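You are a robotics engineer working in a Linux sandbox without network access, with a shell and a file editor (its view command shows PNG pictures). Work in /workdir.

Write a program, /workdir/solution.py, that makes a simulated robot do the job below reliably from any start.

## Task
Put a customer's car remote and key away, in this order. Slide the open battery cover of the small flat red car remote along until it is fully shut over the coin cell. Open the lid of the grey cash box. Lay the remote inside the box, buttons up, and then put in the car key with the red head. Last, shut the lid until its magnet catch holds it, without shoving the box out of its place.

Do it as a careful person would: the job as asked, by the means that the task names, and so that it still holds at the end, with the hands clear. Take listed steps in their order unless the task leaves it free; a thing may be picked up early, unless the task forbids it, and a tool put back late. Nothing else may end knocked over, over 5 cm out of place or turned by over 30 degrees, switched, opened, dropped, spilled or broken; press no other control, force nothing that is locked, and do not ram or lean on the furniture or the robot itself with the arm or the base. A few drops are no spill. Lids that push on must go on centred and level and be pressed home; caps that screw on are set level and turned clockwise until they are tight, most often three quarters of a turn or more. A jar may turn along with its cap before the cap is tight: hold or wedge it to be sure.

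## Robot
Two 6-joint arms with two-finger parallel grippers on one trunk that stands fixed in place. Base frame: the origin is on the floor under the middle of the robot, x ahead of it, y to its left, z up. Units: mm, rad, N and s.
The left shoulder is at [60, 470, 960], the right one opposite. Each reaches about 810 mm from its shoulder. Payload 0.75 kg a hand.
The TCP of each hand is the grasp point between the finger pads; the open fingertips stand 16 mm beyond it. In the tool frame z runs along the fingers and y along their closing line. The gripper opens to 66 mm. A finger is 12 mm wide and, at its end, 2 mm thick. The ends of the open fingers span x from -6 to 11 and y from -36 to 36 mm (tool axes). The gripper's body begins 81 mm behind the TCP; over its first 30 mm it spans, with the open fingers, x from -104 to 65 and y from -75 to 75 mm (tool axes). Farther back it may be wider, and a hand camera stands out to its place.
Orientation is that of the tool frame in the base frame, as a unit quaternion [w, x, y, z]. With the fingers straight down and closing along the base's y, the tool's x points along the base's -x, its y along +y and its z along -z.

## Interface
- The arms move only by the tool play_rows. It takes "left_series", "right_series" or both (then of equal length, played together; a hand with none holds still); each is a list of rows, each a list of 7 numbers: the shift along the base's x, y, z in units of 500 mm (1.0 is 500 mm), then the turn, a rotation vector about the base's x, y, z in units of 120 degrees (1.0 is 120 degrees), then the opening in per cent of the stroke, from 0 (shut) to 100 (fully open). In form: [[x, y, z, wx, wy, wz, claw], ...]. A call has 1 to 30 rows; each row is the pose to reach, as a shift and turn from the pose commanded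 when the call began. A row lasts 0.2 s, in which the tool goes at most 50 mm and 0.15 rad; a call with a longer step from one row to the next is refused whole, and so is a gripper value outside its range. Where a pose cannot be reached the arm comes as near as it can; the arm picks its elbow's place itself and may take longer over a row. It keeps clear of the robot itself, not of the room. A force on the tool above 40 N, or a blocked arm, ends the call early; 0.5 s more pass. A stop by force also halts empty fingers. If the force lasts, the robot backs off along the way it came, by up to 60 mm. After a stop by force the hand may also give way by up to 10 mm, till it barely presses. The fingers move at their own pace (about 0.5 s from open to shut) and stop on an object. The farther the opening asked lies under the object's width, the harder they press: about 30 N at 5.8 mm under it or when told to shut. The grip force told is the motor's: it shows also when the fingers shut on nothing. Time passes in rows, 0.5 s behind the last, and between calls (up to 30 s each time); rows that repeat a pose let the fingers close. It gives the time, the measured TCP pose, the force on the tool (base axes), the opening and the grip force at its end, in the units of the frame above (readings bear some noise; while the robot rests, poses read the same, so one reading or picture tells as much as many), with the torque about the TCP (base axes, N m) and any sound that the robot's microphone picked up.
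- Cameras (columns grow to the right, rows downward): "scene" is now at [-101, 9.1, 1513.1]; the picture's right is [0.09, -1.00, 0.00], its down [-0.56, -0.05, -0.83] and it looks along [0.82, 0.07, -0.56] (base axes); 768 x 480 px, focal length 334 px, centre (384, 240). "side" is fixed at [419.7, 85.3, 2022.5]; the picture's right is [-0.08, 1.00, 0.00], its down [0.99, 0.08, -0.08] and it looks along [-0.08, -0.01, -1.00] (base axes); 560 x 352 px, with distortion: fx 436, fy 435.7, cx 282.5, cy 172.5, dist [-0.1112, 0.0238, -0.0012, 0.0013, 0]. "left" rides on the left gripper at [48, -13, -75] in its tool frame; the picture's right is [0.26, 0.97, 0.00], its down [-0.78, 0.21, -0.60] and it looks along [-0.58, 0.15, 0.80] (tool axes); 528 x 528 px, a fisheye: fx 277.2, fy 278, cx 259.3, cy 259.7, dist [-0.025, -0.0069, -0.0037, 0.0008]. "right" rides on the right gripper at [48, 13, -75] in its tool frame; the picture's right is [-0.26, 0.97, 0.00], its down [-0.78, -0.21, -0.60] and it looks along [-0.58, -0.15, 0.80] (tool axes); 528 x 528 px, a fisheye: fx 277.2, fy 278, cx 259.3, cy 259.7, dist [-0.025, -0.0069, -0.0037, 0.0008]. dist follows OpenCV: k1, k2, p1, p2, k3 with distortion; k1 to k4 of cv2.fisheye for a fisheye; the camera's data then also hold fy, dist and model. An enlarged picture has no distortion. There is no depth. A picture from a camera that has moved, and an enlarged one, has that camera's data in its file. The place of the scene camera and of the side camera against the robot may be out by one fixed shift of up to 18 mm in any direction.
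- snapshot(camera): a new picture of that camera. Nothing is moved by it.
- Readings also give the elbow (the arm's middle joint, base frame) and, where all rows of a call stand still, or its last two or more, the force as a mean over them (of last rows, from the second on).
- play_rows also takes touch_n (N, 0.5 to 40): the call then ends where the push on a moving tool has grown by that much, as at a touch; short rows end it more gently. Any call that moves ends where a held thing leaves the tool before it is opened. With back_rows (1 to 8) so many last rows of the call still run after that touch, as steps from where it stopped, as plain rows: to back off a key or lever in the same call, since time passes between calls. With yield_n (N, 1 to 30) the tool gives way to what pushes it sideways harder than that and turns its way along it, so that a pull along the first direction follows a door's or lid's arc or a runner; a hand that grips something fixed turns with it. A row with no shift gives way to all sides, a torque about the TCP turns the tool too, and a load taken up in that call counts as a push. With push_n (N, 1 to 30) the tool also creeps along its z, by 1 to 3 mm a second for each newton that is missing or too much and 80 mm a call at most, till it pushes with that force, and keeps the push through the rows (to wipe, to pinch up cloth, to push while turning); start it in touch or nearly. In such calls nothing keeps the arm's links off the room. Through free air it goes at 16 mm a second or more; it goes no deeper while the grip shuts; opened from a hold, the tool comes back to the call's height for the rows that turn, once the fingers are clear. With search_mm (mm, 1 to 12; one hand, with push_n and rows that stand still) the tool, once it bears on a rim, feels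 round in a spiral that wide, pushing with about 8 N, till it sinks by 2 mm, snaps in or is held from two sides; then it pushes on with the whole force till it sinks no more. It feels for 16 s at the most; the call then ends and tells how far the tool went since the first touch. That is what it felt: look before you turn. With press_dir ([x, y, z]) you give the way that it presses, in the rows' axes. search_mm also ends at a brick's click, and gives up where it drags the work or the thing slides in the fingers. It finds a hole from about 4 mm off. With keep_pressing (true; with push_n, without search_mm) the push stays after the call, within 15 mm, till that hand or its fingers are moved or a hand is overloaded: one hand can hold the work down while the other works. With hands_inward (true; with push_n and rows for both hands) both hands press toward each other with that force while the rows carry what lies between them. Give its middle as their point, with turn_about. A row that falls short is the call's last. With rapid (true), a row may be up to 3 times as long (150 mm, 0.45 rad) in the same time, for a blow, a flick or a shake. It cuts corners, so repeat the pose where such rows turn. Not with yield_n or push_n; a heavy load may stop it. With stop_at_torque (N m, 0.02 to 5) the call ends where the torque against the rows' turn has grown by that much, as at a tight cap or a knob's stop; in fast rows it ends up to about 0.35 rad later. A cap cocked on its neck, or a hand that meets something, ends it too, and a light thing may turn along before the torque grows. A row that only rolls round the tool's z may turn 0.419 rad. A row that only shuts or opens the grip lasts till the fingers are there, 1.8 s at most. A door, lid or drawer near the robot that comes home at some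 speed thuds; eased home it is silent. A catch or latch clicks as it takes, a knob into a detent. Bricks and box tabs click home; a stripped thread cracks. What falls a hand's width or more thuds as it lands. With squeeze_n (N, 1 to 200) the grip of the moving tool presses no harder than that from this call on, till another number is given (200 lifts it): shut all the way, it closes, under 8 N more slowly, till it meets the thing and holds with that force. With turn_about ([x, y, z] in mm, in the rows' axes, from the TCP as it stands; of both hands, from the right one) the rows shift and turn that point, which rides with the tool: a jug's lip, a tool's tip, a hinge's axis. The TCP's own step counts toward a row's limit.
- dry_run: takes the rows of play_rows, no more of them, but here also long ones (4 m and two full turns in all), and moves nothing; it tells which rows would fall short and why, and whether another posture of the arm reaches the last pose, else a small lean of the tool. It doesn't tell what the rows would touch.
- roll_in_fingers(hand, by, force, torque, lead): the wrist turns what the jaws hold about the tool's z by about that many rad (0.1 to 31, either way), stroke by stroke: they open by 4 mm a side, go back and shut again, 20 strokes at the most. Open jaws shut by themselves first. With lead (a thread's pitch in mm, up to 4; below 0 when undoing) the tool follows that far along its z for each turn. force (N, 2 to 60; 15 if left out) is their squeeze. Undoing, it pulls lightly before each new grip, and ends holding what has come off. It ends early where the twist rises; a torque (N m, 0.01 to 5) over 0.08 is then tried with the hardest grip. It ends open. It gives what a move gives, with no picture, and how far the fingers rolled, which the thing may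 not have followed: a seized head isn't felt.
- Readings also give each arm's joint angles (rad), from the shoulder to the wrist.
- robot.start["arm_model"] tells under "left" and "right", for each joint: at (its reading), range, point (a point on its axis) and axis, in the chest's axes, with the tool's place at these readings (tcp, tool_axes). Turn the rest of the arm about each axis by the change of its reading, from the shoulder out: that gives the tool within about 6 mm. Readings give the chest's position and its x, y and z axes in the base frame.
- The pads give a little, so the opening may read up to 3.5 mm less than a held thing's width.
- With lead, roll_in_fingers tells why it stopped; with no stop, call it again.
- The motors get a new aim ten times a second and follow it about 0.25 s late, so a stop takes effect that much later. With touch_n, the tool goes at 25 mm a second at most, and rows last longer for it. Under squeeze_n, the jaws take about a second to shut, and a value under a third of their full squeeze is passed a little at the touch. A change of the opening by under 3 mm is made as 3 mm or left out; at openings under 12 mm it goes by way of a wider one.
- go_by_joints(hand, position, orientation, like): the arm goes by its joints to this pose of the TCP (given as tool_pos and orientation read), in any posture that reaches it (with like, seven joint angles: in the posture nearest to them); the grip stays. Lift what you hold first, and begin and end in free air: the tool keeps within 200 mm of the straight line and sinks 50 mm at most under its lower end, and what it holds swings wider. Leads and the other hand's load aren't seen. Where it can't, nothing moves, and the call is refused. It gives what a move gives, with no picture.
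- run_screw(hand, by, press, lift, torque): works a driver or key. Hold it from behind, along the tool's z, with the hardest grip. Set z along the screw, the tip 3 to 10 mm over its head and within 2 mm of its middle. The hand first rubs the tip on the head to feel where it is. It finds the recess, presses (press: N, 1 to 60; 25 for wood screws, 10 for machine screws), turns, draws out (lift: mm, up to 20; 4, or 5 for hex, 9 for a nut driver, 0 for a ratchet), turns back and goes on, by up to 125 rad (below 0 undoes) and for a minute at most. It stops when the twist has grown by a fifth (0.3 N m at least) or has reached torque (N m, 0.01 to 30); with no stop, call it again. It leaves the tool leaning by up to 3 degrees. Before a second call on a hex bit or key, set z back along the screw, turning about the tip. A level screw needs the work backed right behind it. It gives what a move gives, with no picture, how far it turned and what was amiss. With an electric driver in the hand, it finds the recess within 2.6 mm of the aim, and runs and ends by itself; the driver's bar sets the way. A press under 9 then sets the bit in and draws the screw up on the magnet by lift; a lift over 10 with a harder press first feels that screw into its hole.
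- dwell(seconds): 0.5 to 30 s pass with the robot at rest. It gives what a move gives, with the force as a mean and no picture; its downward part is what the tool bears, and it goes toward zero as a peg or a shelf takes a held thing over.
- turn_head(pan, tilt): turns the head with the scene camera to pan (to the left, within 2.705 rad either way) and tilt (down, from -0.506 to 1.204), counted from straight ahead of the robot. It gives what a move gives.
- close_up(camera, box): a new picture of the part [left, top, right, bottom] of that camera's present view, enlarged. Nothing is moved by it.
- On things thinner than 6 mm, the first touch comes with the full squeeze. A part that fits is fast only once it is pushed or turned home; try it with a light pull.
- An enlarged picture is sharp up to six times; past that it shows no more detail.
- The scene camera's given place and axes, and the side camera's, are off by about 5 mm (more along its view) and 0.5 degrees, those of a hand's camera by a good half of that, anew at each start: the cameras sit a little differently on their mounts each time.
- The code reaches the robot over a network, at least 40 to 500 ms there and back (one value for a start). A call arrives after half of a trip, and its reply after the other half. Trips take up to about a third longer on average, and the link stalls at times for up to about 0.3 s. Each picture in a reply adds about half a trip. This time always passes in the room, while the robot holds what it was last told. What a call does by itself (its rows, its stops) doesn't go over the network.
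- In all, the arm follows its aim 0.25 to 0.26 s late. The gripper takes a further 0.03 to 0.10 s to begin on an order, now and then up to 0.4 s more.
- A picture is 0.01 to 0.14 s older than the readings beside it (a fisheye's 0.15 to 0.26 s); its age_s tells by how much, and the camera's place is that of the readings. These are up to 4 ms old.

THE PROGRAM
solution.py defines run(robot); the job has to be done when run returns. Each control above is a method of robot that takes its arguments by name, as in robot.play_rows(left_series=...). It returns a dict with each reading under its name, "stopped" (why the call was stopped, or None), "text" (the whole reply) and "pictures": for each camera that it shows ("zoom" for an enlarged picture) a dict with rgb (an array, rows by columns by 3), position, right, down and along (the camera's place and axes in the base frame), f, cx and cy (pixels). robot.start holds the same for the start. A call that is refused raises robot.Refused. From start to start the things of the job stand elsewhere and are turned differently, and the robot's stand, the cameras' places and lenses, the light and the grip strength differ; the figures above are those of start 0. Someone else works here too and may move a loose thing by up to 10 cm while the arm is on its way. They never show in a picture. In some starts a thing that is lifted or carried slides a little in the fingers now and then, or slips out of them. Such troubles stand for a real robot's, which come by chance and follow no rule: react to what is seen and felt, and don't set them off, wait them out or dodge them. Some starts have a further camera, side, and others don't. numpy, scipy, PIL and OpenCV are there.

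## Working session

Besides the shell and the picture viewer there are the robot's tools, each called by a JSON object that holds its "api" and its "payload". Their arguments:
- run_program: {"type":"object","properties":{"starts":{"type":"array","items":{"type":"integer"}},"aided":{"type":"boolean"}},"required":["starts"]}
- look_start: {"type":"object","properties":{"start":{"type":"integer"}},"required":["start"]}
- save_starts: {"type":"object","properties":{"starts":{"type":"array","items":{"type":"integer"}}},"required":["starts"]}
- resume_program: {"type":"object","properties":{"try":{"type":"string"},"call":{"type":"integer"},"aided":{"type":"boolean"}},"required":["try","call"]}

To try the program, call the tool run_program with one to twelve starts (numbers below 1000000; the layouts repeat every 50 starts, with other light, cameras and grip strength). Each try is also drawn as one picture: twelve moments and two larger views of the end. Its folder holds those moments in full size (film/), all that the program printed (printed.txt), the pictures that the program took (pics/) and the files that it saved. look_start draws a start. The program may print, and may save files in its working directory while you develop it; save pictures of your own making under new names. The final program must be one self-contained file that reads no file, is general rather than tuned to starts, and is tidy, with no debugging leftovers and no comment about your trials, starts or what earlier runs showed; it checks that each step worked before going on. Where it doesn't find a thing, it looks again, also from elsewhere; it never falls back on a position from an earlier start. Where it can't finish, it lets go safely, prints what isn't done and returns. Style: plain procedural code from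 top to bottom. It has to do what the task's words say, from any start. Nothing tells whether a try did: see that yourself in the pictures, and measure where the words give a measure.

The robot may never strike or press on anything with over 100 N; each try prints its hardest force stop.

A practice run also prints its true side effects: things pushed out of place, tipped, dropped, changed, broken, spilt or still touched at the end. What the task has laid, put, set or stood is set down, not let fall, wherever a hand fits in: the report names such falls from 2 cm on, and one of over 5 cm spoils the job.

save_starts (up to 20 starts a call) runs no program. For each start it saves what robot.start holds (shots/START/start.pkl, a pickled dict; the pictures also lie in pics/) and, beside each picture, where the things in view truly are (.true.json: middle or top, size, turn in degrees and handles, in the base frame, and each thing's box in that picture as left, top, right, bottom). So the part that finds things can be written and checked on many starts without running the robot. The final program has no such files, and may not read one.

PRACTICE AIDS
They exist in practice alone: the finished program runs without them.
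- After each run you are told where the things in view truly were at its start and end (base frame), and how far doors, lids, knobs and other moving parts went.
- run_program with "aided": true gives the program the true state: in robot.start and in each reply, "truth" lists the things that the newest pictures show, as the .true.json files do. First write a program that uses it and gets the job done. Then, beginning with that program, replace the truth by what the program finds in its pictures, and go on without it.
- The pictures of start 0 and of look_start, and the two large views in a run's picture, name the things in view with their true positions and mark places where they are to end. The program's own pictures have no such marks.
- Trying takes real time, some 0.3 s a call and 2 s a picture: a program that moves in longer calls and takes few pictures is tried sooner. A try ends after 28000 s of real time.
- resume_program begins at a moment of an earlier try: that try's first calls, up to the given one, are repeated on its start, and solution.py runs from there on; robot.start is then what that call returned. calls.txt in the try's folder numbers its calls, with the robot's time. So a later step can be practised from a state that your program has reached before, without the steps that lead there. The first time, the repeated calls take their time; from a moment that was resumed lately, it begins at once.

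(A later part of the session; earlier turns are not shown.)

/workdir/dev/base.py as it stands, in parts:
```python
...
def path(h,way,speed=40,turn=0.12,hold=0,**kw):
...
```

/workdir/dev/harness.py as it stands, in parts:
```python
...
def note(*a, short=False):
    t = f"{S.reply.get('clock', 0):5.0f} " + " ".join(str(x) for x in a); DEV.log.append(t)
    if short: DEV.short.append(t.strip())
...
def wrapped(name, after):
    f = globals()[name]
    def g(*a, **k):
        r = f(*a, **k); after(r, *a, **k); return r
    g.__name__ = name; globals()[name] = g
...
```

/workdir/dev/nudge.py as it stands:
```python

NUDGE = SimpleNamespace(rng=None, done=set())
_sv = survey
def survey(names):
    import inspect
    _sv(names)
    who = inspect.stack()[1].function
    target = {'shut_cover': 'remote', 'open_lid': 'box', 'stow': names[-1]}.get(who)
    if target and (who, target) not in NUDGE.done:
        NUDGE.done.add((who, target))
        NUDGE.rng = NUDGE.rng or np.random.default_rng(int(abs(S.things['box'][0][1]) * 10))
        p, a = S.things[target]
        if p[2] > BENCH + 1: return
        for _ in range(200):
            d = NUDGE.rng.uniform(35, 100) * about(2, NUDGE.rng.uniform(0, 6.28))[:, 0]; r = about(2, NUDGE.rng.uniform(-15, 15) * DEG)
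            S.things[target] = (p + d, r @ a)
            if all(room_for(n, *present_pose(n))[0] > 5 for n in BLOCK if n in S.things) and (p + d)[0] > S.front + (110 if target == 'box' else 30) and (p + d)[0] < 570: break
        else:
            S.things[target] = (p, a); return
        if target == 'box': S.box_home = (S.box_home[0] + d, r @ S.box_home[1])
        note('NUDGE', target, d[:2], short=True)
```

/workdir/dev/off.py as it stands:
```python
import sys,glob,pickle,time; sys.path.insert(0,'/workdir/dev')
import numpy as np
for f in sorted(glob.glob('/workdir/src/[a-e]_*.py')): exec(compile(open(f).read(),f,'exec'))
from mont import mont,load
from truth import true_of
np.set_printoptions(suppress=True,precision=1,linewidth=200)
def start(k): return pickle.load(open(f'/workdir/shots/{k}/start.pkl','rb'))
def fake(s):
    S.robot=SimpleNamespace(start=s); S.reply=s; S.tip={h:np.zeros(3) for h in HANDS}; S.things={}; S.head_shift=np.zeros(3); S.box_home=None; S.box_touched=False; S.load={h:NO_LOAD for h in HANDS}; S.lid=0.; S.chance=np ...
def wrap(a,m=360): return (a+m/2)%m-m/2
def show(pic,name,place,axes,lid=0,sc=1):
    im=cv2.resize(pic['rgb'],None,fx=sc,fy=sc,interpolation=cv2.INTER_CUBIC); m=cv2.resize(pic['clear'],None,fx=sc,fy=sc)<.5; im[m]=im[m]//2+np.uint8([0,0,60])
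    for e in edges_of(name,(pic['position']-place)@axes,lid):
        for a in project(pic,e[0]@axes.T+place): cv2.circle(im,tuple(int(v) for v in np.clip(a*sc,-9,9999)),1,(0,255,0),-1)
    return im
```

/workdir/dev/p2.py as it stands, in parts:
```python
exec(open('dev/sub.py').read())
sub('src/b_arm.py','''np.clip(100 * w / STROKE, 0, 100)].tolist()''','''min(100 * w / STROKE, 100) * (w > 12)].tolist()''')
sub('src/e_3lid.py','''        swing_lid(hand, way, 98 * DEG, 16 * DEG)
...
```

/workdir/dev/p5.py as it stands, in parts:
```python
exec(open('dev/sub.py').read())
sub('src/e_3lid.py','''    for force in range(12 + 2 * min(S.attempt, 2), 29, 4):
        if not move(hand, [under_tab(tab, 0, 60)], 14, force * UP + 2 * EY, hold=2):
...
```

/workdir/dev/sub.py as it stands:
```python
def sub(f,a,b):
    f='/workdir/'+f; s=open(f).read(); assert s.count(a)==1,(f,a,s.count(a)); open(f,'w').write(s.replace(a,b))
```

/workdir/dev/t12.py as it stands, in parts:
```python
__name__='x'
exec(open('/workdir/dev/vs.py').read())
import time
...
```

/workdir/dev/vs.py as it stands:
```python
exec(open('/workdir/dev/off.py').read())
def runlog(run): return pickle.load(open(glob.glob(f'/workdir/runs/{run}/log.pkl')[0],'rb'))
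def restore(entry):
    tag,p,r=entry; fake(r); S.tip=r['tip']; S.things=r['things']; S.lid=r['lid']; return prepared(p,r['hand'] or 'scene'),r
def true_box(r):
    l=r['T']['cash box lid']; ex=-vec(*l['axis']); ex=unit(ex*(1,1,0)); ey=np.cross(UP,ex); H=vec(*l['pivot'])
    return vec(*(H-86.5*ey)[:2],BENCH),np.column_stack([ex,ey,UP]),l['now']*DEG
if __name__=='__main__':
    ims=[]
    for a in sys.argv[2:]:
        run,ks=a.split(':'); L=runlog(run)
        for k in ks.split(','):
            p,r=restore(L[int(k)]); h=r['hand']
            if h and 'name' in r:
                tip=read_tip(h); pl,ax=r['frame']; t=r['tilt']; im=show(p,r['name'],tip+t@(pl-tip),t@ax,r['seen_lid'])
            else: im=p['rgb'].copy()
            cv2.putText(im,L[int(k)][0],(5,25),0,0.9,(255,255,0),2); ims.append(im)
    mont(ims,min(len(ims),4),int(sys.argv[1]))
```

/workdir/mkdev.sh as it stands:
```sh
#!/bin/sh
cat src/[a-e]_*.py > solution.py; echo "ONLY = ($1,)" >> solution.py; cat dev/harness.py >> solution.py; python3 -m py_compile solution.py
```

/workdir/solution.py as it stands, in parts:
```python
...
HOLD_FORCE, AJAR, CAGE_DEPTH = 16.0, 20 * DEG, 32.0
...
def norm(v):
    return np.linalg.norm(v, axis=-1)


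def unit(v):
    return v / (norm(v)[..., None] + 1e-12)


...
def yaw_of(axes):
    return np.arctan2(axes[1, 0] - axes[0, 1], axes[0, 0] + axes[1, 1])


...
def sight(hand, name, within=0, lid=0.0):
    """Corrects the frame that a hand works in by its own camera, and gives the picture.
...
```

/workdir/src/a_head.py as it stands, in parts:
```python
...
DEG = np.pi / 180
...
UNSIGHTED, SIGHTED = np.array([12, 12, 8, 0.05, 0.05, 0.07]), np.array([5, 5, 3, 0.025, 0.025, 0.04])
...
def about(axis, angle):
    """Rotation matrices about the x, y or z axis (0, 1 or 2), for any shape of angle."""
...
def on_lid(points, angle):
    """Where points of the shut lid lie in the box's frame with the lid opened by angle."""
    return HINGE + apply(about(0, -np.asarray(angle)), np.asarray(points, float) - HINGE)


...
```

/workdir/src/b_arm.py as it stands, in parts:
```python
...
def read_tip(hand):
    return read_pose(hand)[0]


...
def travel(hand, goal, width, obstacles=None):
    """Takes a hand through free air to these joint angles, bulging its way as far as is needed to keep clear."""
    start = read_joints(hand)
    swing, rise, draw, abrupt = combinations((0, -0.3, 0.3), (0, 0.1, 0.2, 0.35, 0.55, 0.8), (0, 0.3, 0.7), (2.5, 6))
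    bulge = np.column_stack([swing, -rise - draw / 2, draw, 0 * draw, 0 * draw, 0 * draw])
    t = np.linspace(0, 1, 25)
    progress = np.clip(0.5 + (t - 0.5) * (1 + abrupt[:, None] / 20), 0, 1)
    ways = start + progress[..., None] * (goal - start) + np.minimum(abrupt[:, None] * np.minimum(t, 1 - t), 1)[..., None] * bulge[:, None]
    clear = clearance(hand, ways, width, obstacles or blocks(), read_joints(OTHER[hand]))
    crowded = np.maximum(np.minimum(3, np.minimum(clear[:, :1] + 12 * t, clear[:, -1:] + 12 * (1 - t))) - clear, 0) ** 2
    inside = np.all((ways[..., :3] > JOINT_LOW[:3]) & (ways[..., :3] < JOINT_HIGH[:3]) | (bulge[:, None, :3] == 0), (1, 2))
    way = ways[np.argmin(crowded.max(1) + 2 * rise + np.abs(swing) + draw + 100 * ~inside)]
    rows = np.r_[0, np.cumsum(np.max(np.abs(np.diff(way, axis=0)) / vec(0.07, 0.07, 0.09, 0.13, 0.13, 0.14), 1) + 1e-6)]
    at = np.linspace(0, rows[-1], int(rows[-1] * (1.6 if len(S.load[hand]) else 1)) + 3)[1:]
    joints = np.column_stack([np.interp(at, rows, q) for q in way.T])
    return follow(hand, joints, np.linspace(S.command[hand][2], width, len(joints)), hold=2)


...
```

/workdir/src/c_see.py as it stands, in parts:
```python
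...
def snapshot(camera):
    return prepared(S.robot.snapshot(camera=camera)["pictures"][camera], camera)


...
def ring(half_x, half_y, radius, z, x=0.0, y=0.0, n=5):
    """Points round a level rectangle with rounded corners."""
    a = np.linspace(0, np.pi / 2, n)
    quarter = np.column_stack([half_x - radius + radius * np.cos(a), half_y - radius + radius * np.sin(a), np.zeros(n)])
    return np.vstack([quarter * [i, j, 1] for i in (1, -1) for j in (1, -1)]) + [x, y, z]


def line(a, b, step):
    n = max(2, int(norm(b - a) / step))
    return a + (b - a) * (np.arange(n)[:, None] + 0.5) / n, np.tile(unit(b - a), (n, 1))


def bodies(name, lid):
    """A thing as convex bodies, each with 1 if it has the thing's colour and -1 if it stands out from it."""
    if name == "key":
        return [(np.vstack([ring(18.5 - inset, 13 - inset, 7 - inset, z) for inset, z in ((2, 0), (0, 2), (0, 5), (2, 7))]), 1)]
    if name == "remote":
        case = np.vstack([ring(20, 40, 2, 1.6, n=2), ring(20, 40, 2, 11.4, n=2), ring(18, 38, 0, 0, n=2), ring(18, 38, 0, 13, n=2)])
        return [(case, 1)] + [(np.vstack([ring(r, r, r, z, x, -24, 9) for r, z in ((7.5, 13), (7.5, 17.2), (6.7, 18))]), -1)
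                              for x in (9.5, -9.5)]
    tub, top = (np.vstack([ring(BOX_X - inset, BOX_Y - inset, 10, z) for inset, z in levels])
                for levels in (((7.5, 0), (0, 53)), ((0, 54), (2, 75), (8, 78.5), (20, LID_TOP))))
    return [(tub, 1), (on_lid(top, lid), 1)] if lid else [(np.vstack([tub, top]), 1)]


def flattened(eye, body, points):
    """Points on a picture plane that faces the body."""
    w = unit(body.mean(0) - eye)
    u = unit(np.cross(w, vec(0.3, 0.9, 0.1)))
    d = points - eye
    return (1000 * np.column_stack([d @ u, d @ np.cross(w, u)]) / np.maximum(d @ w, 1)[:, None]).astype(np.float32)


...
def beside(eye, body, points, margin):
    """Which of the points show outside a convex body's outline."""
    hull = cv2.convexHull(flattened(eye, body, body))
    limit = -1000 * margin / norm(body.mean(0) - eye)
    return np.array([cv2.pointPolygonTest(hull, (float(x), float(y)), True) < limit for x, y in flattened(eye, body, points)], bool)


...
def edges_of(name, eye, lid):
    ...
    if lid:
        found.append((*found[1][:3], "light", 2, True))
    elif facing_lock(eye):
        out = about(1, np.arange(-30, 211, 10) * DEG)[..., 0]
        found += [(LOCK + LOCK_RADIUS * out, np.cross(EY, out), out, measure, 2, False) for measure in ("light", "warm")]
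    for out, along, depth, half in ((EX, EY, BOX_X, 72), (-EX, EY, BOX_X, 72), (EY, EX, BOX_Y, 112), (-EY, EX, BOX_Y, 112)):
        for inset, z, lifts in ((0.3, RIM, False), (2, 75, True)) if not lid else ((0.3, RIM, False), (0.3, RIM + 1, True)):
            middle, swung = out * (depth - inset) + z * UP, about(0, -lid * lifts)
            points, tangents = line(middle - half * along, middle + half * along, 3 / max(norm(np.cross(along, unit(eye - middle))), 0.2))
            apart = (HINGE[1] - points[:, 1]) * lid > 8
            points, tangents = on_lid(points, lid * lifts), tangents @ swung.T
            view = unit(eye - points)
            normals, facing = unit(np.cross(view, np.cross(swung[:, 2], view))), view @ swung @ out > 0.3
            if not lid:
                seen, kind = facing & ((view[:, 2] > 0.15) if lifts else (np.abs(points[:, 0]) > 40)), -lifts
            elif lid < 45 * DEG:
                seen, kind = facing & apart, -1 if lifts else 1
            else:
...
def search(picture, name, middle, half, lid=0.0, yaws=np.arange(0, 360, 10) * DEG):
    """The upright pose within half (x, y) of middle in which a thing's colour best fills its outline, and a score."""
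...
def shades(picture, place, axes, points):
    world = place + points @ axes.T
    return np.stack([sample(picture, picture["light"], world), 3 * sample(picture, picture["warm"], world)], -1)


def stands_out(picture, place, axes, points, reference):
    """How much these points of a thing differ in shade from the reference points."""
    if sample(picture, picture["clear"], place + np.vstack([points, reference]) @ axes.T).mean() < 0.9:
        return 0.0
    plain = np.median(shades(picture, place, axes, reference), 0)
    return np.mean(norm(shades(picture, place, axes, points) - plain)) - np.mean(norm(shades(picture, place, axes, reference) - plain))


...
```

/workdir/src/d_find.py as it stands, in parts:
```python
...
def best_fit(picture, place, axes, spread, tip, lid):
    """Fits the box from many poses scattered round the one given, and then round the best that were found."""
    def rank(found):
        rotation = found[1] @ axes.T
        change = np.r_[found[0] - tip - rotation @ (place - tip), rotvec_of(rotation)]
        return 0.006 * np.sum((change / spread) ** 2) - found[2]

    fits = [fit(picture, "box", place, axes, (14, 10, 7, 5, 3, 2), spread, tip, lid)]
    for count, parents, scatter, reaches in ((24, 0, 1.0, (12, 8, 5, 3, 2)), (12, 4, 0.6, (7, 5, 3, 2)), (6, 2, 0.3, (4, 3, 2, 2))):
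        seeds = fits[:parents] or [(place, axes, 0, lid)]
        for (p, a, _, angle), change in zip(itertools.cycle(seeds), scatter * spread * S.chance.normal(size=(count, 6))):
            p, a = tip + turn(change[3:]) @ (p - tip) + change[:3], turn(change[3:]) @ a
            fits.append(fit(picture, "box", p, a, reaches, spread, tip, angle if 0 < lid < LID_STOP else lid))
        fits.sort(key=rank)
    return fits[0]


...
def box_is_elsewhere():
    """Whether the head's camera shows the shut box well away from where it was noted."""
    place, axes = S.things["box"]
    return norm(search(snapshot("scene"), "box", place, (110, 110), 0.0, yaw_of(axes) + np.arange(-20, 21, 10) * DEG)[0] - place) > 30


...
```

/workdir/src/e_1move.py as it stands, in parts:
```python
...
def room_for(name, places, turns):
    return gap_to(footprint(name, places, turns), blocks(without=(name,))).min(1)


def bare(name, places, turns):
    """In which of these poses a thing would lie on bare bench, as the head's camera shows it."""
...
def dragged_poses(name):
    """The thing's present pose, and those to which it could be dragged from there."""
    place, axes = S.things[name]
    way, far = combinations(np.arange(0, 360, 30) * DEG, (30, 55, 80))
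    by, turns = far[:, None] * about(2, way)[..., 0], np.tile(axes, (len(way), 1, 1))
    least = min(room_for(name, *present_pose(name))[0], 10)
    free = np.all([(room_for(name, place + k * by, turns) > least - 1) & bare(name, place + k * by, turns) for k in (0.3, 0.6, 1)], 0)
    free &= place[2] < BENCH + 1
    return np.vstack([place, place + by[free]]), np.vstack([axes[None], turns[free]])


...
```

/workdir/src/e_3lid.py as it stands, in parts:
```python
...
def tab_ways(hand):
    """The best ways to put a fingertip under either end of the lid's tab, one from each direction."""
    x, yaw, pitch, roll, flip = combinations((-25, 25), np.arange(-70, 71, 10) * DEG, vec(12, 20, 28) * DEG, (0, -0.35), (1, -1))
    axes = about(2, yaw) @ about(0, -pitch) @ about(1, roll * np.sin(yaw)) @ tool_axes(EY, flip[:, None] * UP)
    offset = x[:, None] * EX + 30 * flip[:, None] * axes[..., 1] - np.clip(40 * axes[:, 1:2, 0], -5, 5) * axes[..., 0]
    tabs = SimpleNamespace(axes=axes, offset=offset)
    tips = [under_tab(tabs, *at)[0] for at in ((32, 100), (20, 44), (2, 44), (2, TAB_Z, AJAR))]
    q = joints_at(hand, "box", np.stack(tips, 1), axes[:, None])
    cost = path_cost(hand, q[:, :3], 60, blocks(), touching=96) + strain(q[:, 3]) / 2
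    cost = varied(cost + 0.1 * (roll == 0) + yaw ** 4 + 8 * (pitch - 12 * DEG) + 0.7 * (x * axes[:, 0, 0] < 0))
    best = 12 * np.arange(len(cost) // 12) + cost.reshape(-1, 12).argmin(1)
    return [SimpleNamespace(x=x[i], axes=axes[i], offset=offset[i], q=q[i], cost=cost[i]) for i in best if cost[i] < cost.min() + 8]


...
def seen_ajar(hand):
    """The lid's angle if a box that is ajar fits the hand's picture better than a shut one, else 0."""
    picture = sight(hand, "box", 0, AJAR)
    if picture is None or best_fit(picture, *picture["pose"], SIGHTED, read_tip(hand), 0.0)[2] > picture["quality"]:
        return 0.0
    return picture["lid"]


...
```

View /workdir/v/m.png

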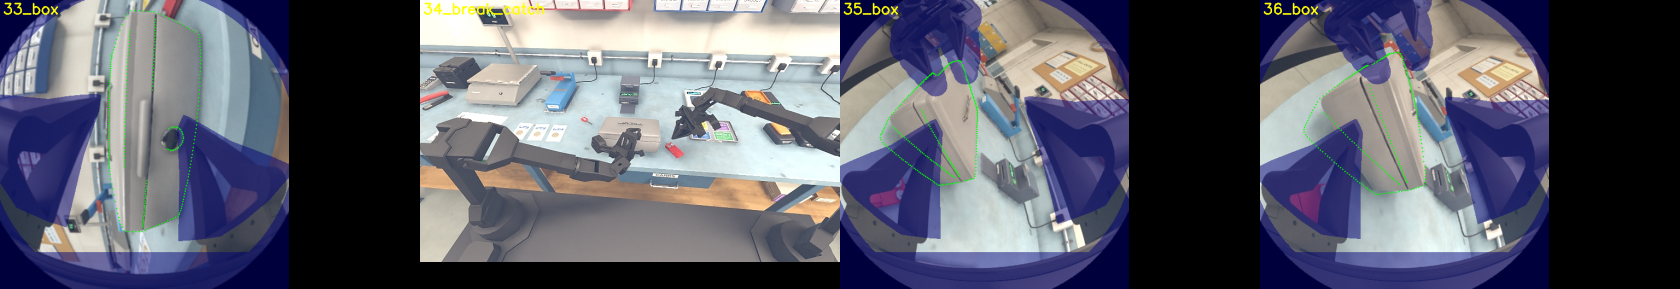

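```bash
cd /workdir; cat > dev/t13.py <<'EOF'
__name__='x'
exec(open('/workdir/dev/vs.py').read())
out=[]
for f in sorted(glob.glob('/workdir/runs/05[2-9]*/log.pkl')+glob.glob('/workdir/runs/06*/log.pkl')):
    run=f.split('/')[-2]; L=runlog(run)
    for i,e in enumerate(L):
        if not e[0].endswith('_ajar') or not L[i-1][0].endswith('_box'): continue
        true=e[2]['T']['cash box lid']['now']
        p,r=restore(L[i-1]); h=r['hand']
        if 'pose' not in p: continue
        place,axes=p['pose']; tip=read_tip(h); a=p['lid']
        q0=best_fit(p,place,axes,SIGHTED,tip,0.0)[2]
        q1=best_fit(p,place+axes@on_lid(np.zeros(3),a),axes@about(0,-a),SIGHTED,tip,0.0)[2]
        out.append((true>5,run[1:].replace('_start',':'),round(a/DEG),round(p['quality'],2),round(q0,2),round(q1,2)))
        print(*out[-1],flush=True)
EOF
OMP_NUM_THREADS=1 timeout 570 python3 dev/t13.py > /tmp/t13.txt; wc -l /tmp/t13.txt; grep False /tmp/t13.txt; echo; grep True /tmp/t13.txt | awk '{m=($5>$6?$5:$6); print $4-m, $0}' | sort -g | head -12
```

```text
86 /tmp/t13.txt
False 52:52 23 0.51 0.88 0.34
False 52:65 0 0.65 0.86 0.87
False 53:57 16 0.44 0.8 0.32
False 53:69 14 0.37 0.73 0.31
False 56:66 21 0.45 0.91 0.38
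False 56:66 23 0.52 0.92 0.43
False 56:72 23 0.53 0.94 0.36
False 56:79 23 0.29 0.39 0.29
False 60:93 9 0.49 0.88 0.87
False 61:93 9 0.48 0.89 0.89
False 69:16 12 0.57 0.38 0.91
False 69:16 11 0.52 0.77 0.46
False 69:16 2 0.73 0.87 0.88
False 69:33 11 0.61 0.41 0.67
False 69:33 18 0.53 0.28 0.81

0.02 True 53:69 21 0.6 0.36 0.58
0.02 True 53:71 22 0.68 0.43 0.66
0.02 True 56:75 19 0.68 0.47 0.66
0.03 True 53:54 20 0.72 0.52 0.69
0.03 True 53:57 21 0.63 0.5 0.6
0.03 True 56:66 17 0.75 0.53 0.72
0.03 True 60:89 22 0.75 0.44 0.72
0.03 True 68:149 19 0.61 0.34 0.58
0.04 True 63:101 18 0.74 0.55 0.7
0.05 True 63:130 20 0.69 0.42 0.64
0.05 True 68:130 21 0.7 0.44 0.65
0.05 True 69:25 21 0.72 0.47 0.67
```

```bash
cd /workdir; cat > /tmp/e4.py <<'EOF'
exec(open('dev/sub.py').read())
sub('src/e_3lid.py', '''    """The lid's angle if a box that is ajar fits the hand's picture better than a shut one, else 0."""
    picture = sight(hand, "box", 0, AJAR)
    if picture is None or best_fit(picture, *picture["pose"], SIGHTED, read_tip(hand), 0.0)[2] > picture["quality"]:
        return 0.0
    return picture["lid"]
''', '''    """The lid's angle in the hand's picture; 0 if a shut box, level or tipped up by its lid, fits that better."""
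    picture = sight(hand, "box", 0, AJAR)
    if picture is None:
        return 0.0
    place, axes = picture["pose"]
    shut = max(best_fit(picture, place + axes @ on_lid(np.zeros(3), tipped), axes @ about(0, -tipped), SIGHTED, read_tip(hand), 0.0)[2]
               for tipped in (0.0, picture["lid"]))
    return picture["lid"] * (shut < picture["quality"] + 0.04)
''')
EOF
python3 /tmp/e4.py; cat >> dev/harness.py <<'EOF'
wrapped('box_is_elsewhere', lambda r: r and note('ELSEWHERE', short=True))
EOF
sed -i "s/target = {'shut_cover': 'remote', 'open_lid': 'box', 'stow': names\[-1\]}.get(who)/target = {'open_lid': 'box'}.get(who)/" dev/nudge.py
sh mkdev.sh 0,1,2,3,4,5; cat dev/nudge.py >> solution.py; python3 -m py_compile solution.py; grep -n "target = " solution.py
```

```text
1706:    target = {'open_lid': 'box'}.get(who)
```

{"api": "run_program", "payload": {"starts": [1,7,16,33], "aided": true}}

```text
start 1: the program ran to its end; ended at 434 s after 193 calls; force stops 0; side effects: none; picture: runs/070_start1/film.png
truly, at the start (base frame, mm): red car remote battery cover middle [336.0, -190.0, 894.0], slid to 24.0 (shut 0.0, open 24.0); cash box lid middle [438.0, -19.0, 956.0], turned to -0.0 degrees (shut 0.0, open 105.0); red car remote middle [335.0, -191.0, 886.0], turned 139.0 degrees; car key middle [311.0, 208.0, 883.0], turned -104.0 degrees; blister pack middle [450.0, 470.0, 884.0], turned -87.0 degrees; blister pack middle [451.0, 379.0, 884.0], turned -88.0 degrees; red car remote unlock button middle [343.0, -166.0, 896.0], slid to -0.0 (shut 0.0, open 2.0); blister pack middle [450.0, 560.0, 884.0], turned -90.0 degrees; red car remote lock button middle [358.0, -179.0, 896.0], slid to -0.0 (shut 0.0, open 2.0);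 coin cell middle [321.0, -208.0, 890.0], turned 139.0 degrees; cash box middle [438.0, -17.0, 906.0], turned -10.0 degrees; access card middle [497.0, -318.0, 883.0], turned -91.0 degrees; card tray middle [530.0, -370.0, 886.0], turned -90.0 degrees; access card middle [563.0, -318.0, 883.0], turned -90.0 degrees; access card middle [497.0, -422.0, 883.0], turned -91.0 degrees
truly, at the end (base frame, mm): red car remote battery cover middle [396.0, 2.0, 898.0], slid to 0.0 (shut 0.0, open 24.0); cash box lid middle [432.0, -26.0, 956.0], turned to -0.0 degrees (shut 0.0, open 105.0); red car remote middle [392.0, -20.0, 890.0], turned -11.0 degrees; car key middle [486.0, -26.0, 887.0], turned -7.0 degrees; blister pack middle [450.0, 470.0, 884.0], turned -87.0 degrees; blister pack middle [450.0, 560.0, 884.0], turned -90.0 degrees; blister pack middle [451.0, 379.0, 884.0], turned -88.0 degrees; access card middle [497.0, -422.0, 883.0], turned -91.0 degrees; access card middle [497.0, -318.0, 883.0], turned -91.0 degrees; card tray middle [530.0, -370.0, 886.0], turned -90.0 degrees; access card middle [563.0, -422.0, 883.0], turned -89.0 degrees; battery pack middle [520.0, -670.0, 906.0], turned -82.0 degrees; access card middle [563.0, -318.0, 883.0], turned -90.0 degrees
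truly, parts that move: red car remote battery cover slides from 0 (shut) to 24 (open) mm: 24 at the start, 0 to 24 on the way, 0 at the end; cash box lid turns from 0 (shut) to 105 (open) degrees: -0 at the start, -0 to 105 on the way, -0 at the end; red car remote unlock button slides from 0 (shut) to 2 (open) mm: -0 at the start, -0 to -0 on the way, -0 at the end; red car remote lock button slides from 0 (shut) to 2 (open) mm: -0 at the start, -0 to -0 on the way, -0 at the end; label printer print button slides from 0 (shut) to 2 (open) mm: -0 at the start, -0 to -0 on the way, -0 at the end; electronics bench cards drawer slides from 0 (shut) to 330 (open) mm: 0 at the start, 0 to 0 on the way, 0 at the end; heat sealer arm turns from 0 (shut) to 28 (open) degrees: -0 at the start, -0 to -0 on the way, -0 at the end; label printer lid turns from 0 (shut) to 100 (open) degrees: -0 at the start, -0 to -0 on the way, -0 at the end
40 cover 24.3 24.0; 53 cover 4.2 3.9; 70 HEARD thud; 78 cover 0.5 0.0; 81 == shut-bat True [438 -17 -10]; 89 NUDGE box [13.  93.1]; 104 ELSEWHERE; 104 == open-box False [438 -17 -10]; 147 hold_box l True 0 lid -0.0; 166 break_catch r True 1 lid 14.5; 179 ajar 15 lid 16.5; 220 == open-box True [453 -1 -8]; 263 carry remote r c1 True; 263 == layi-rem True [452 -2 -8]; 316 carry key l c3 True; 316 == putt-key True [452 -1 -8]; 332 sight#37 box NONE q0.33 lid105 d [0. 0. 0.] tilt [0. 0. 0.] tip [-177.5  135.7  254.8]; 332 == shut-box False [453 1 -7]; 369 HEARD click; 388 == shut-box True [453 -2 -6]; 432 move_box off [-5.3 -7.4] -1.6; 432 == leav-box False [433 -24 -11]; 432 == leav-box True [433 -24 -11]

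start 7: the program ran to its end; ended at 359 s after 181 calls; force stops 0; side effects: none; picture: runs/070_start7/film.png
truly, at the start (base frame, mm): red car remote battery cover middle [393.0, -150.0, 894.0], slid to 24.0 (shut 0.0, open 24.0); cash box lid middle [441.0, 34.0, 956.0], turned to -0.0 degrees (shut 0.0, open 105.0); red car remote middle [392.0, -149.0, 886.0], turned 70.0 degrees; car key middle [623.0, 297.0, 883.0], turned -78.0 degrees; blister pack middle [500.0, 519.0, 884.0], turned -87.0 degrees; blister pack middle [501.0, 429.0, 884.0], turned -88.0 degrees; blister pack middle [501.0, 609.0, 884.0], turned -91.0 degrees; access card middle [547.0, -372.0, 883.0], turned -91.0 degrees; battery pack middle [570.0, -620.0, 906.0], turned -82.0 degrees; red car remote lock button middle [411.0, -166.0, 896.0], slid to -0.0 (shut 0.0, open 2.0); card tray middle [580.0, -320.0, 886.0], turned -90.0 degrees; access card middle [547.0, -268.0, 883.0], turned -91.0 degrees; access card middle [613.0, -372.0, 883.0], turned -89.0 degrees; coin cell middle [371.0, -142.0, 890.0], turned 70.0 degrees; red car remote unlock button middle [418.0, -148.0, 896.0], slid to -0.0 (shut 0.0, open 2.0); battery pack middle [560.0, -730.0, 906.0], turned -95.0 degrees
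truly, at the end (base frame, mm): red car remote battery cover middle [418.0, 23.0, 898.0], slid to 0.0 (shut 0.0, open 24.0); cash box lid middle [434.0, 32.0, 956.0], turned to -0.0 degrees (shut 0.0, open 105.0); red car remote middle [411.0, 2.0, 890.0], turned -19.0 degrees; car key middle [469.0, 86.0, 887.0], turned -3.0 degrees; blister pack middle [501.0, 429.0, 884.0], turned -88.0 degrees; blister pack middle [500.0, 519.0, 884.0], turned -87.0 degrees; blister pack middle [501.0, 609.0, 884.0], turned -91.0 degrees; access card middle [547.0, -372.0, 883.0], turned -91.0 degrees; battery pack middle [570.0, -620.0, 906.0], turned -82.0 degrees; access card middle [547.0, -268.0, 883.0], turned -91.0 degrees; card tray middle [580.0, -320.0, 886.0], turned -90.0 degrees; access card middle [613.0, -372.0, 883.0], turned -89.0 degrees
truly, parts that move: red car remote battery cover slides from 0 (shut) to 24 (open) mm: 24 at the start, 0 to 24 on the way, 0 at the end; cash box lid turns from 0 (shut) to 105 (open) degrees: -0 at the start, -0 to 105 on the way, -0 at the end; red car remote lock button slides from 0 (shut) to 2 (open) mm: -0 at the start, -0 to -0 on the way, -0 at the end; red car remote unlock button slides from 0 (shut) to 2 (open) mm: -0 at the start, -0 to -0 on the way, -0 at the end; electronics bench cards drawer slides from 0 (shut) to 330 (open) mm: 0 at the start, 0 to 0 on the way, 0 at the end; label printer print button slides from 0 (shut) to 2 (open) mm: -0 at the start, -0 to -0 on the way, -0 at the end; heat sealer arm turns from 0 (shut) to 28 (open) degrees: -0 at the start, -0 to -0 on the way, -0 at the end; label printer lid turns from 0 (shut) to 100 (open) degrees: -0 at the start, -0 to -0 on the way, -0 at the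 end
30 cover 24.3 24.0; 42 cover 4.4 4.0; 54 STOP stopped in row 1 (right hand): the held thing left the tool; the commanded pose is now the; 54 HEARD thud; 59 cover 0.5 0.0; 62 == shut-bat True [443 34 -101]; 66 NUDGE box [58.8 14.2]; 75 ELSEWHERE; 75 == open-box False [443 34 -101]; 108 hold_box r True 0 lid -0.0; 132 break_catch l True 1 lid 19.0; 145 ajar 21 lid 21.3; 190 == open-box True [462 35 -97]; 233 carry remote r c1 True; 233 == layi-rem True [460 34 -97]; 281 carry key l c2 True; 281 == putt-key True [460 35 -97]; 317 HEARD click; 328 == shut-box True [458 34 -98]; 358 move_box off [-7.  -2.3] -1.0; 358 == leav-box True [436 32 -102]

start 16: the program ran to its end; ended at 693 s after 333 calls; force stops 0; side effects: none; picture: runs/070_start16/film.png
truly, at the start (base frame, mm): red car remote battery cover middle [364.0, -124.0, 894.0], slid to 24.0 (shut 0.0, open 24.0); cash box lid middle [455.0, 99.0, 956.0], turned to -0.0 degrees (shut 0.0, open 105.0); red car remote middle [363.0, -124.0, 886.0], turned 82.0 degrees; car key middle [383.0, 279.0, 883.0], turned -28.0 degrees; blister pack middle [451.0, 429.0, 884.0], turned -88.0 degrees; blister pack middle [450.0, 519.0, 884.0], turned -87.0 degrees; blister pack middle [451.0, 609.0, 884.0], turned -91.0 degrees; access card middle [497.0, -372.0, 883.0], turned -91.0 degrees; battery pack middle [520.0, -620.0, 906.0], turned -82.0 degrees; card tray middle [530.0, -320.0, 886.0], turned -90.0 degrees; access card middle [563.0, -372.0, 883.0], turned -89.0 degrees; access card middle [497.0, -268.0, 883.0], turned -91.0 degrees; battery pack middle [510.0, -730.0, 906.0], turned -95.0 degrees; access card middle [563.0, -268.0, 883.0], turned -90.0 degrees; red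 car remote lock button middle [385.0, -137.0, 896.0], slid to -0.0 (shut 0.0, open 2.0); coin cell middle [341.0, -121.0, 890.0], turned 82.0 degrees
truly, at the end (base frame, mm): red car remote battery cover middle [436.0, 95.0, 898.0], slid to 0.0 (shut 0.0, open 24.0); cash box lid middle [456.0, 94.0, 956.0], turned to -0.0 degrees (shut 0.0, open 105.0); red car remote middle [457.0, 87.0, 890.0], turned 68.0 degrees; cash box top [456.0, 96.0, 884.0], turned -15.0 degrees; car key middle [404.0, 107.0, 887.0], turned 66.0 degrees; blister pack middle [450.0, 519.0, 884.0], turned -87.0 degrees; blister pack middle [451.0, 429.0, 884.0], turned -88.0 degrees; blister pack middle [451.0, 609.0, 884.0], turned -91.0 degrees; access card middle [497.0, -372.0, 883.0], turned -91.0 degrees; battery pack middle [520.0, -620.0, 906.0], turned -82.0 degrees; card tray middle [530.0, -320.0, 886.0], turned -90.0 degrees; access card middle [563.0, -372.0, 883.0], turned -89.0 degrees; access card middle [497.0, -268.0, 883.0], turned -91.0 degrees; battery pack middle [510.0, -730.0, 906.0], turned -95.0 degrees; access card middle [563.0, -268.0, 883.0], turned -90.0 degrees
truly, parts that move: red car remote battery cover slides from 0 (shut) to 24 (open) mm: 24 at the start, -0 to 24 on the way, 0 at the end; cash box lid turns from 0 (shut) to 105 (open) degrees: -0 at the start, -0 to 105 on the way, -0 at the end; red car remote lock button slides from 0 (shut) to 2 (open) mm: -0 at the start, -0 to -0 on the way, -0 at the end; red car remote unlock button slides from 0 (shut) to 2 (open) mm: -0 at the start, -0 to -0 on the way, -0 at the end; label printer print button slides from 0 (shut) to 2 (open) mm: -0 at the start, -0 to -0 on the way, -0 at the end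; electronics bench cards drawer slides from 0 (shut) to 330 (open) mm: 0 at the start, 0 to 0 on the way, 0 at the end; heat sealer arm turns from 0 (shut) to 28 (open) degrees: -0 at the start, -0 to -0 on the way, -0 at the end; label printer lid turns from 0 (shut) to 100 (open) degrees: -0 at the start, -0 to -0 on the way, -0 at the end
29 cover 24.7 24.0; 40 cover 4.4 4.0; 52 STOP stopped in row 1 (right hand): the held thing left the tool; the commanded pose is now the; 52 HEARD thud, click, click; 58 cover 0.2 0.0; 60 == shut-bat True [456 101 -19]; 64 NUDGE box [-10.9  39. ]; 90 drag key l c1 True; 115 hold_box l True 0 lid -0.0; 164 break_catch r True 3 lid 0.1; 176 ajar 0 lid 0.1; 183 == open-box False [470 114 -16]; 239 hold_box l True 3 lid -0.0; 253 HEARD click; 278 break_catch r True 6 lid 0.1; 290 ajar 0 lid 0.1; 298 == open-box False [482 129 -15]; 373 move_box off [-7.6 -4.9] 0.3; 398 hold_box l True 6 lid -0.0; 423 break_catch r True 7 lid 16.5; 434 ajar 17 lid 18.0; 480 == open-box True [458 103 -18]; 504 STOP stopped in row 10 (right hand): the held thing left the tool; the commanded pose is now th; 507 carry remote r c3 False; 507 == layi-rem False [458 103 -18]; 543 STOP stopped in row 9 (left hand): the held thing left the tool; the commanded pose is now the; 543 HEARD thud; 546 carry remote l c2 False; 546 == layi-rem False [458 103 -18]; 594 carry remote l c2 True; 594 == layi-rem True [458 103 -18]; 641 carry key l c1 True; 641 == putt-key True [458 103 -18]; 674 HEARD click; 692 == shut-box True [456 96 -15]; 692 == leav-box True [456 96 -15]

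start 33: the program ran to its end; ended at 390 s after 179 calls; force stops 0; side effects: none; picture: runs/070_start33/film.png
truly, at the start (base frame, mm): red car remote battery cover middle [389.0, -132.0, 894.0], slid to 24.0 (shut 0.0, open 24.0); cash box lid middle [470.0, 70.0, 956.0], turned to -0.0 degrees (shut 0.0, open 105.0); red car remote middle [388.0, -133.0, 886.0], turned 130.0 degrees; car key middle [545.0, 301.0, 883.0], turned -124.0 degrees; blister pack middle [450.0, 519.0, 884.0], turned -87.0 degrees; blister pack middle [451.0, 429.0, 884.0], turned -88.0 degrees; blister pack middle [451.0, 609.0, 884.0], turned -91.0 degrees; access card middle [497.0, -372.0, 883.0], turned -91.0 degrees; battery pack middle [520.0, -620.0, 906.0], turned -82.0 degrees; card tray middle [530.0, -320.0, 886.0], turned -90.0 degrees; access card middle [563.0, -372.0, 883.0], turned -89.0 degrees; access card middle [497.0, -268.0, 883.0], turned -91.0 degrees; battery pack middle [510.0, -730.0, 906.0], turned -95.0 degrees; coin cell middle [371.0, -147.0, 890.0], turned 130.0 degrees; access card middle [563.0, -268.0, 883.0], turned -90.0 degrees; red car remote lock button middle [413.0, -125.0, 896.0], slid to -0.0 (shut 0.0, open 2.0)
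truly, at the end (base frame, mm): red car remote battery cover middle [457.0, 32.0, 898.0], slid to 0.0 (shut 0.0, open 24.0); cash box lid middle [467.0, 67.0, 956.0], turned to -0.0 degrees (shut 0.0, open 105.0); red car remote middle [471.0, 50.0, 890.0], turned 142.0 degrees; car key middle [460.0, 121.0, 887.0], turned -180.0 degrees; blister pack middle [451.0, 429.0, 884.0], turned -88.0 degrees; blister pack middle [450.0, 519.0, 884.0], turned -87.0 degrees; blister pack middle [451.0, 609.0, 884.0], turned -91.0 degrees; access card middle [497.0, -372.0, 883.0], turned -91.0 degrees; battery pack middle [520.0, -620.0, 906.0], turned -82.0 degrees; card tray middle [530.0, -320.0, 886.0], turned -90.0 degrees; access card middle [497.0, -268.0, 883.0], turned -91.0 degrees; access card middle [563.0, -372.0, 883.0], turned -89.0 degrees; battery pack middle [510.0, -730.0, 906.0], turned -95.0 degrees; access card middle [563.0, -268.0, 883.0], turned -90.0 degrees
truly, parts that move: red car remote battery cover slides from 0 (shut) to 24 (open) mm: 24 at the start, -0 to 24 on the way, 0 at the end; cash box lid turns from 0 (shut) to 105 (open) degrees: -0 at the start, -0 to 105 on the way, -0 at the end; red car remote lock button slides from 0 (shut) to 2 (open) mm: -0 at the start, -0 to -0 on the way, -0 at the end; red car remote unlock button slides from 0 (shut) to 2 (open) mm: -0 at the start, -0 to -0 on the way, -0 at the end; label printer print button slides from 0 (shut) to 2 (open) mm: -0 at the start, -0 to -0 on the way, -0 at the end; electronics bench cards drawer slides from 0 (shut) to 330 (open) mm: 0 at the start, 0 to 0 on the way, 0 at the end; label printer lid turns from 0 (shut) to 100 (open) degrees: -0 at the start, -0 to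 -0 on the way, -0 at the end; heat sealer arm turns from 0 (shut) to 28 (open) degrees: -0 at the start, -0 to -0 on the way, -0 at the end
37 cover 24.4 24.0; 51 cover 4.5 4.1; 67 HEARD thud; 75 cover 0.4 0.0; 78 == shut-bat True [472 70 -99]; 86 NUDGE box [ 65.4 -44.3]; 96 ELSEWHERE; 96 == open-box False [472 70 -99]; 130 hold_box r True 0 lid -0.0; 156 break_catch l True 1 lid 18.0; 170 ajar 20 lid 20.4; 216 == open-box True [489 75 -101]; 259 carry remote r c7 True; 259 == layi-rem True [489 74 -101]; 306 carry key l c2 True; 306 == putt-key True [489 76 -101]; 344 HEARD click; 356 == shut-box True [481 74 -103]; 389 move_box off [-2.2 -3.7] -0.1; 389 == leav-box True [470 66 -99]
```

```bash
cd /workdir; cat src/[a-e]_*.py > solution.py; python3 - <<'EOF'
import ast,re,collections
src=open('solution.py').read(); t=ast.parse(src)
names=collections.Counter(n.id for n in ast.walk(t) if isinstance(n,ast.Name) and isinstance(n.ctx,ast.Load))
defs=[n.name for n in t.body if isinstance(n,(ast.FunctionDef,ast.ClassDef))]+[m.id for n in t.body if isinstance(n,ast.Assign) for m in ast.walk(n.targets[0]) if isinstance(m,ast.Name)]
defs+=[a.asname or a.name for n in t.body if isinstance(n,(ast.Import,ast.ImportFrom)) for a in n.names]
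print('unused',[d for d in defs if not names[d]], 'dups',[k for k,v in collections.Counter(defs).items() if v>1])
for f in ast.walk(t):
    if isinstance(f,ast.FunctionDef):
        st={n.id for n in ast.walk(f) if isinstance(n,ast.Name) and isinstance(n.ctx,ast.Store)}|{a.arg for a in f.args.args}
        ld={n.id for n in ast.walk(f) if isinstance(n,ast.Name) and isinstance(n.ctx,ast.Load)}
        if st-ld-{'_'}: print(f.name,st-ld-{'_'})
for i,l in enumerate(src.split('\n'),1):
    if len(l)>130: print(i,len(l),l.strip()[:90])
EOF
```

```text
unused ['run'] dups []
394 139 ways = start + progress[..., None] * (goal - start) + np.minimum(abrupt[:, None] * np.mini
537 132 case = np.vstack([ring(20, 40, 2, 1.6, n=2), ring(20, 40, 2, 11.4, n=2), ring(18, 38, 0, 0
570 132 return np.array([cv2.pointPolygonTest(hull, (float(x), float(y)), True) < limit for x, y i
599 138 points, tangents = line(middle - half * along, middle + half * along, 3 / max(norm(np.cros
733 135 return np.mean(norm(shades(picture, place, axes, points) - plain)) - np.mean(norm(shades(p
878 132 for count, parents, scatter, reaches in ((24, 0, 1.0, (12, 8, 5, 3, 2)), (12, 4, 0.6, (7, 
923 134 return norm(search(snapshot("scene"), "box", place, (110, 110), 0.0, yaw_of(axes) + np.ara
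1162 134 free = np.all([(room_for(name, place + k * by, turns) > least - 1) & bare(name, place + k 
1283 132 return [SimpleNamespace(x=x[i], axes=axes[i], offset=offset[i], q=q[i], cost=cost[i]) for 
1430 135 shut = max(best_fit(picture, place + axes @ on_lid(np.zeros(3), tipped), axes @ about(0, -
```

```bash
cd /workdir; cat > /tmp/e5.py <<'EOF'
exec(open('dev/sub.py').read())
sub('src/b_arm.py', '''    ways = start + progress[..., None] * (goal - start) + np.minimum(abrupt[:, None] * np.minimum(t, 1 - t), 1)[..., None] * bulge[:, None]
''', '''    bulging = np.minimum(abrupt[:, None] * np.minimum(t, 1 - t), 1)
    ways = start + progress[..., None] * (goal - start) + bulging[..., None] * bulge[:, None]
''')
sub('src/c_see.py', '''        case = np.vstack([ring(20, 40, 2, 1.6, n=2), ring(20, 40, 2, 11.4, n=2), ring(18, 38, 0, 0, n=2), ring(18, 38, 0, 13, n=2)])
''', '''        case = np.vstack([ring(18 + r, 38 + r, r, z, n=2) for r, z in ((2, 1.6), (2, 11.4), (0, 0), (0, 13))])
''')
sub('src/c_see.py', '''    return np.array([cv2.pointPolygonTest(hull, (float(x), float(y)), True) < limit for x, y in flattened(eye, body, points)], bool)
''', '''    return np.array([cv2.pointPolygonTest(hull, (float(x), float(y)), True) for x, y in flattened(eye, body, points)]) < limit
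''')
sub('src/c_see.py', '''            points, tangents = line(middle - half * along, middle + half * along, 3 / max(norm(np.cross(along, unit(eye - middle))), 0.2))
''', '''            step = 3 / max(norm(np.cross(along, unit(eye - middle))), 0.2)
            points, tangents = line(middle - half * along, middle + half * along, step)
''')
sub('src/c_see.py', '''    plain = np.median(shades(picture, place, axes, reference), 0)
    return np.mean(norm(shades(picture, place, axes, points) - plain)) - np.mean(norm(shades(picture, place, axes, reference) - plain))
''', '''    these, plain = shades(picture, place, axes, points), shades(picture, place, axes, reference)
    return np.mean(norm(these - np.median(plain, 0))) - np.mean(norm(plain - np.median(plain, 0)))
''')
sub('src/d_find.py', '''    for count, parents, scatter, reaches in ((24, 0, 1.0, (12, 8, 5, 3, 2)), (12, 4, 0.6, (7, 5, 3, 2)), (6, 2, 0.3, (4, 3, 2, 2))):
''', '''    rounds = (24, 0, 1.0, (12, 8, 5, 3, 2)), (12, 4, 0.6, (7, 5, 3, 2)), (6, 2, 0.3, (4, 3, 2, 2))
    for count, parents, scatter, reaches in rounds:
''')
sub('src/d_find.py', '''    return norm(search(snapshot("scene"), "box", place, (110, 110), 0.0, yaw_of(axes) + np.arange(-20, 21, 10) * DEG)[0] - place) > 30
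''', '''    yaws = yaw_of(axes) + np.arange(-20, 21, 10) * DEG
    return norm(search(snapshot("scene"), "box", place, (110, 110), 0.0, yaws)[0] - place) > 30
''')
sub('src/e_1move.py', '''    free = np.all([(room_for(name, place + k * by, turns) > least - 1) & bare(name, place + k * by, turns) for k in (0.3, 0.6, 1)], 0)
''', '''    free = np.all([(room_for(name, place + k * by, turns) > least - 1) & bare(name, place + k * by, turns)
                   for k in (0.3, 0.6, 1)], 0)
''')
sub('src/e_3lid.py', '''    return [SimpleNamespace(x=x[i], axes=axes[i], offset=offset[i], q=q[i], cost=cost[i]) for i in best if cost[i] < cost.min() + 8]
''', '''    return [SimpleNamespace(x=x[i], axes=axes[i], offset=offset[i], q=q[i], cost=cost[i])
            for i in best if cost[i] < cost.min() + 8]
''')
sub('src/e_3lid.py', '''    shut = max(best_fit(picture, place + axes @ on_lid(np.zeros(3), tipped), axes @ about(0, -tipped), SIGHTED, read_tip(hand), 0.0)[2]
               for tipped in (0.0, picture["lid"]))
''', '''    poses = [(place + axes @ on_lid(np.zeros(3), tipped), axes @ about(0, -tipped)) for tipped in (0.0, picture["lid"])]
    shut = max(best_fit(picture, *pose, SIGHTED, read_tip(hand), 0.0)[2] for pose in poses)
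''')
EOF
python3 /tmp/e5.py; cat src/[a-e]_*.py > solution.py; python3 -m py_compile solution.py; cp solution.py dev/final_A.py; md5sum solution.py
cat > dev/judge.py <<'EOF'
import sys,glob,os
for d in sorted(glob.glob(f'/workdir/runs/{sys.argv[1]}*')): print(os.path.basename(d), sorted(os.listdir(d)), repr(open(d+'/printed.txt').read()[:200]))
EOF
```

```text
7b2f1eb1a534d4de19aed3c0f59a9cc4  solution.py
```

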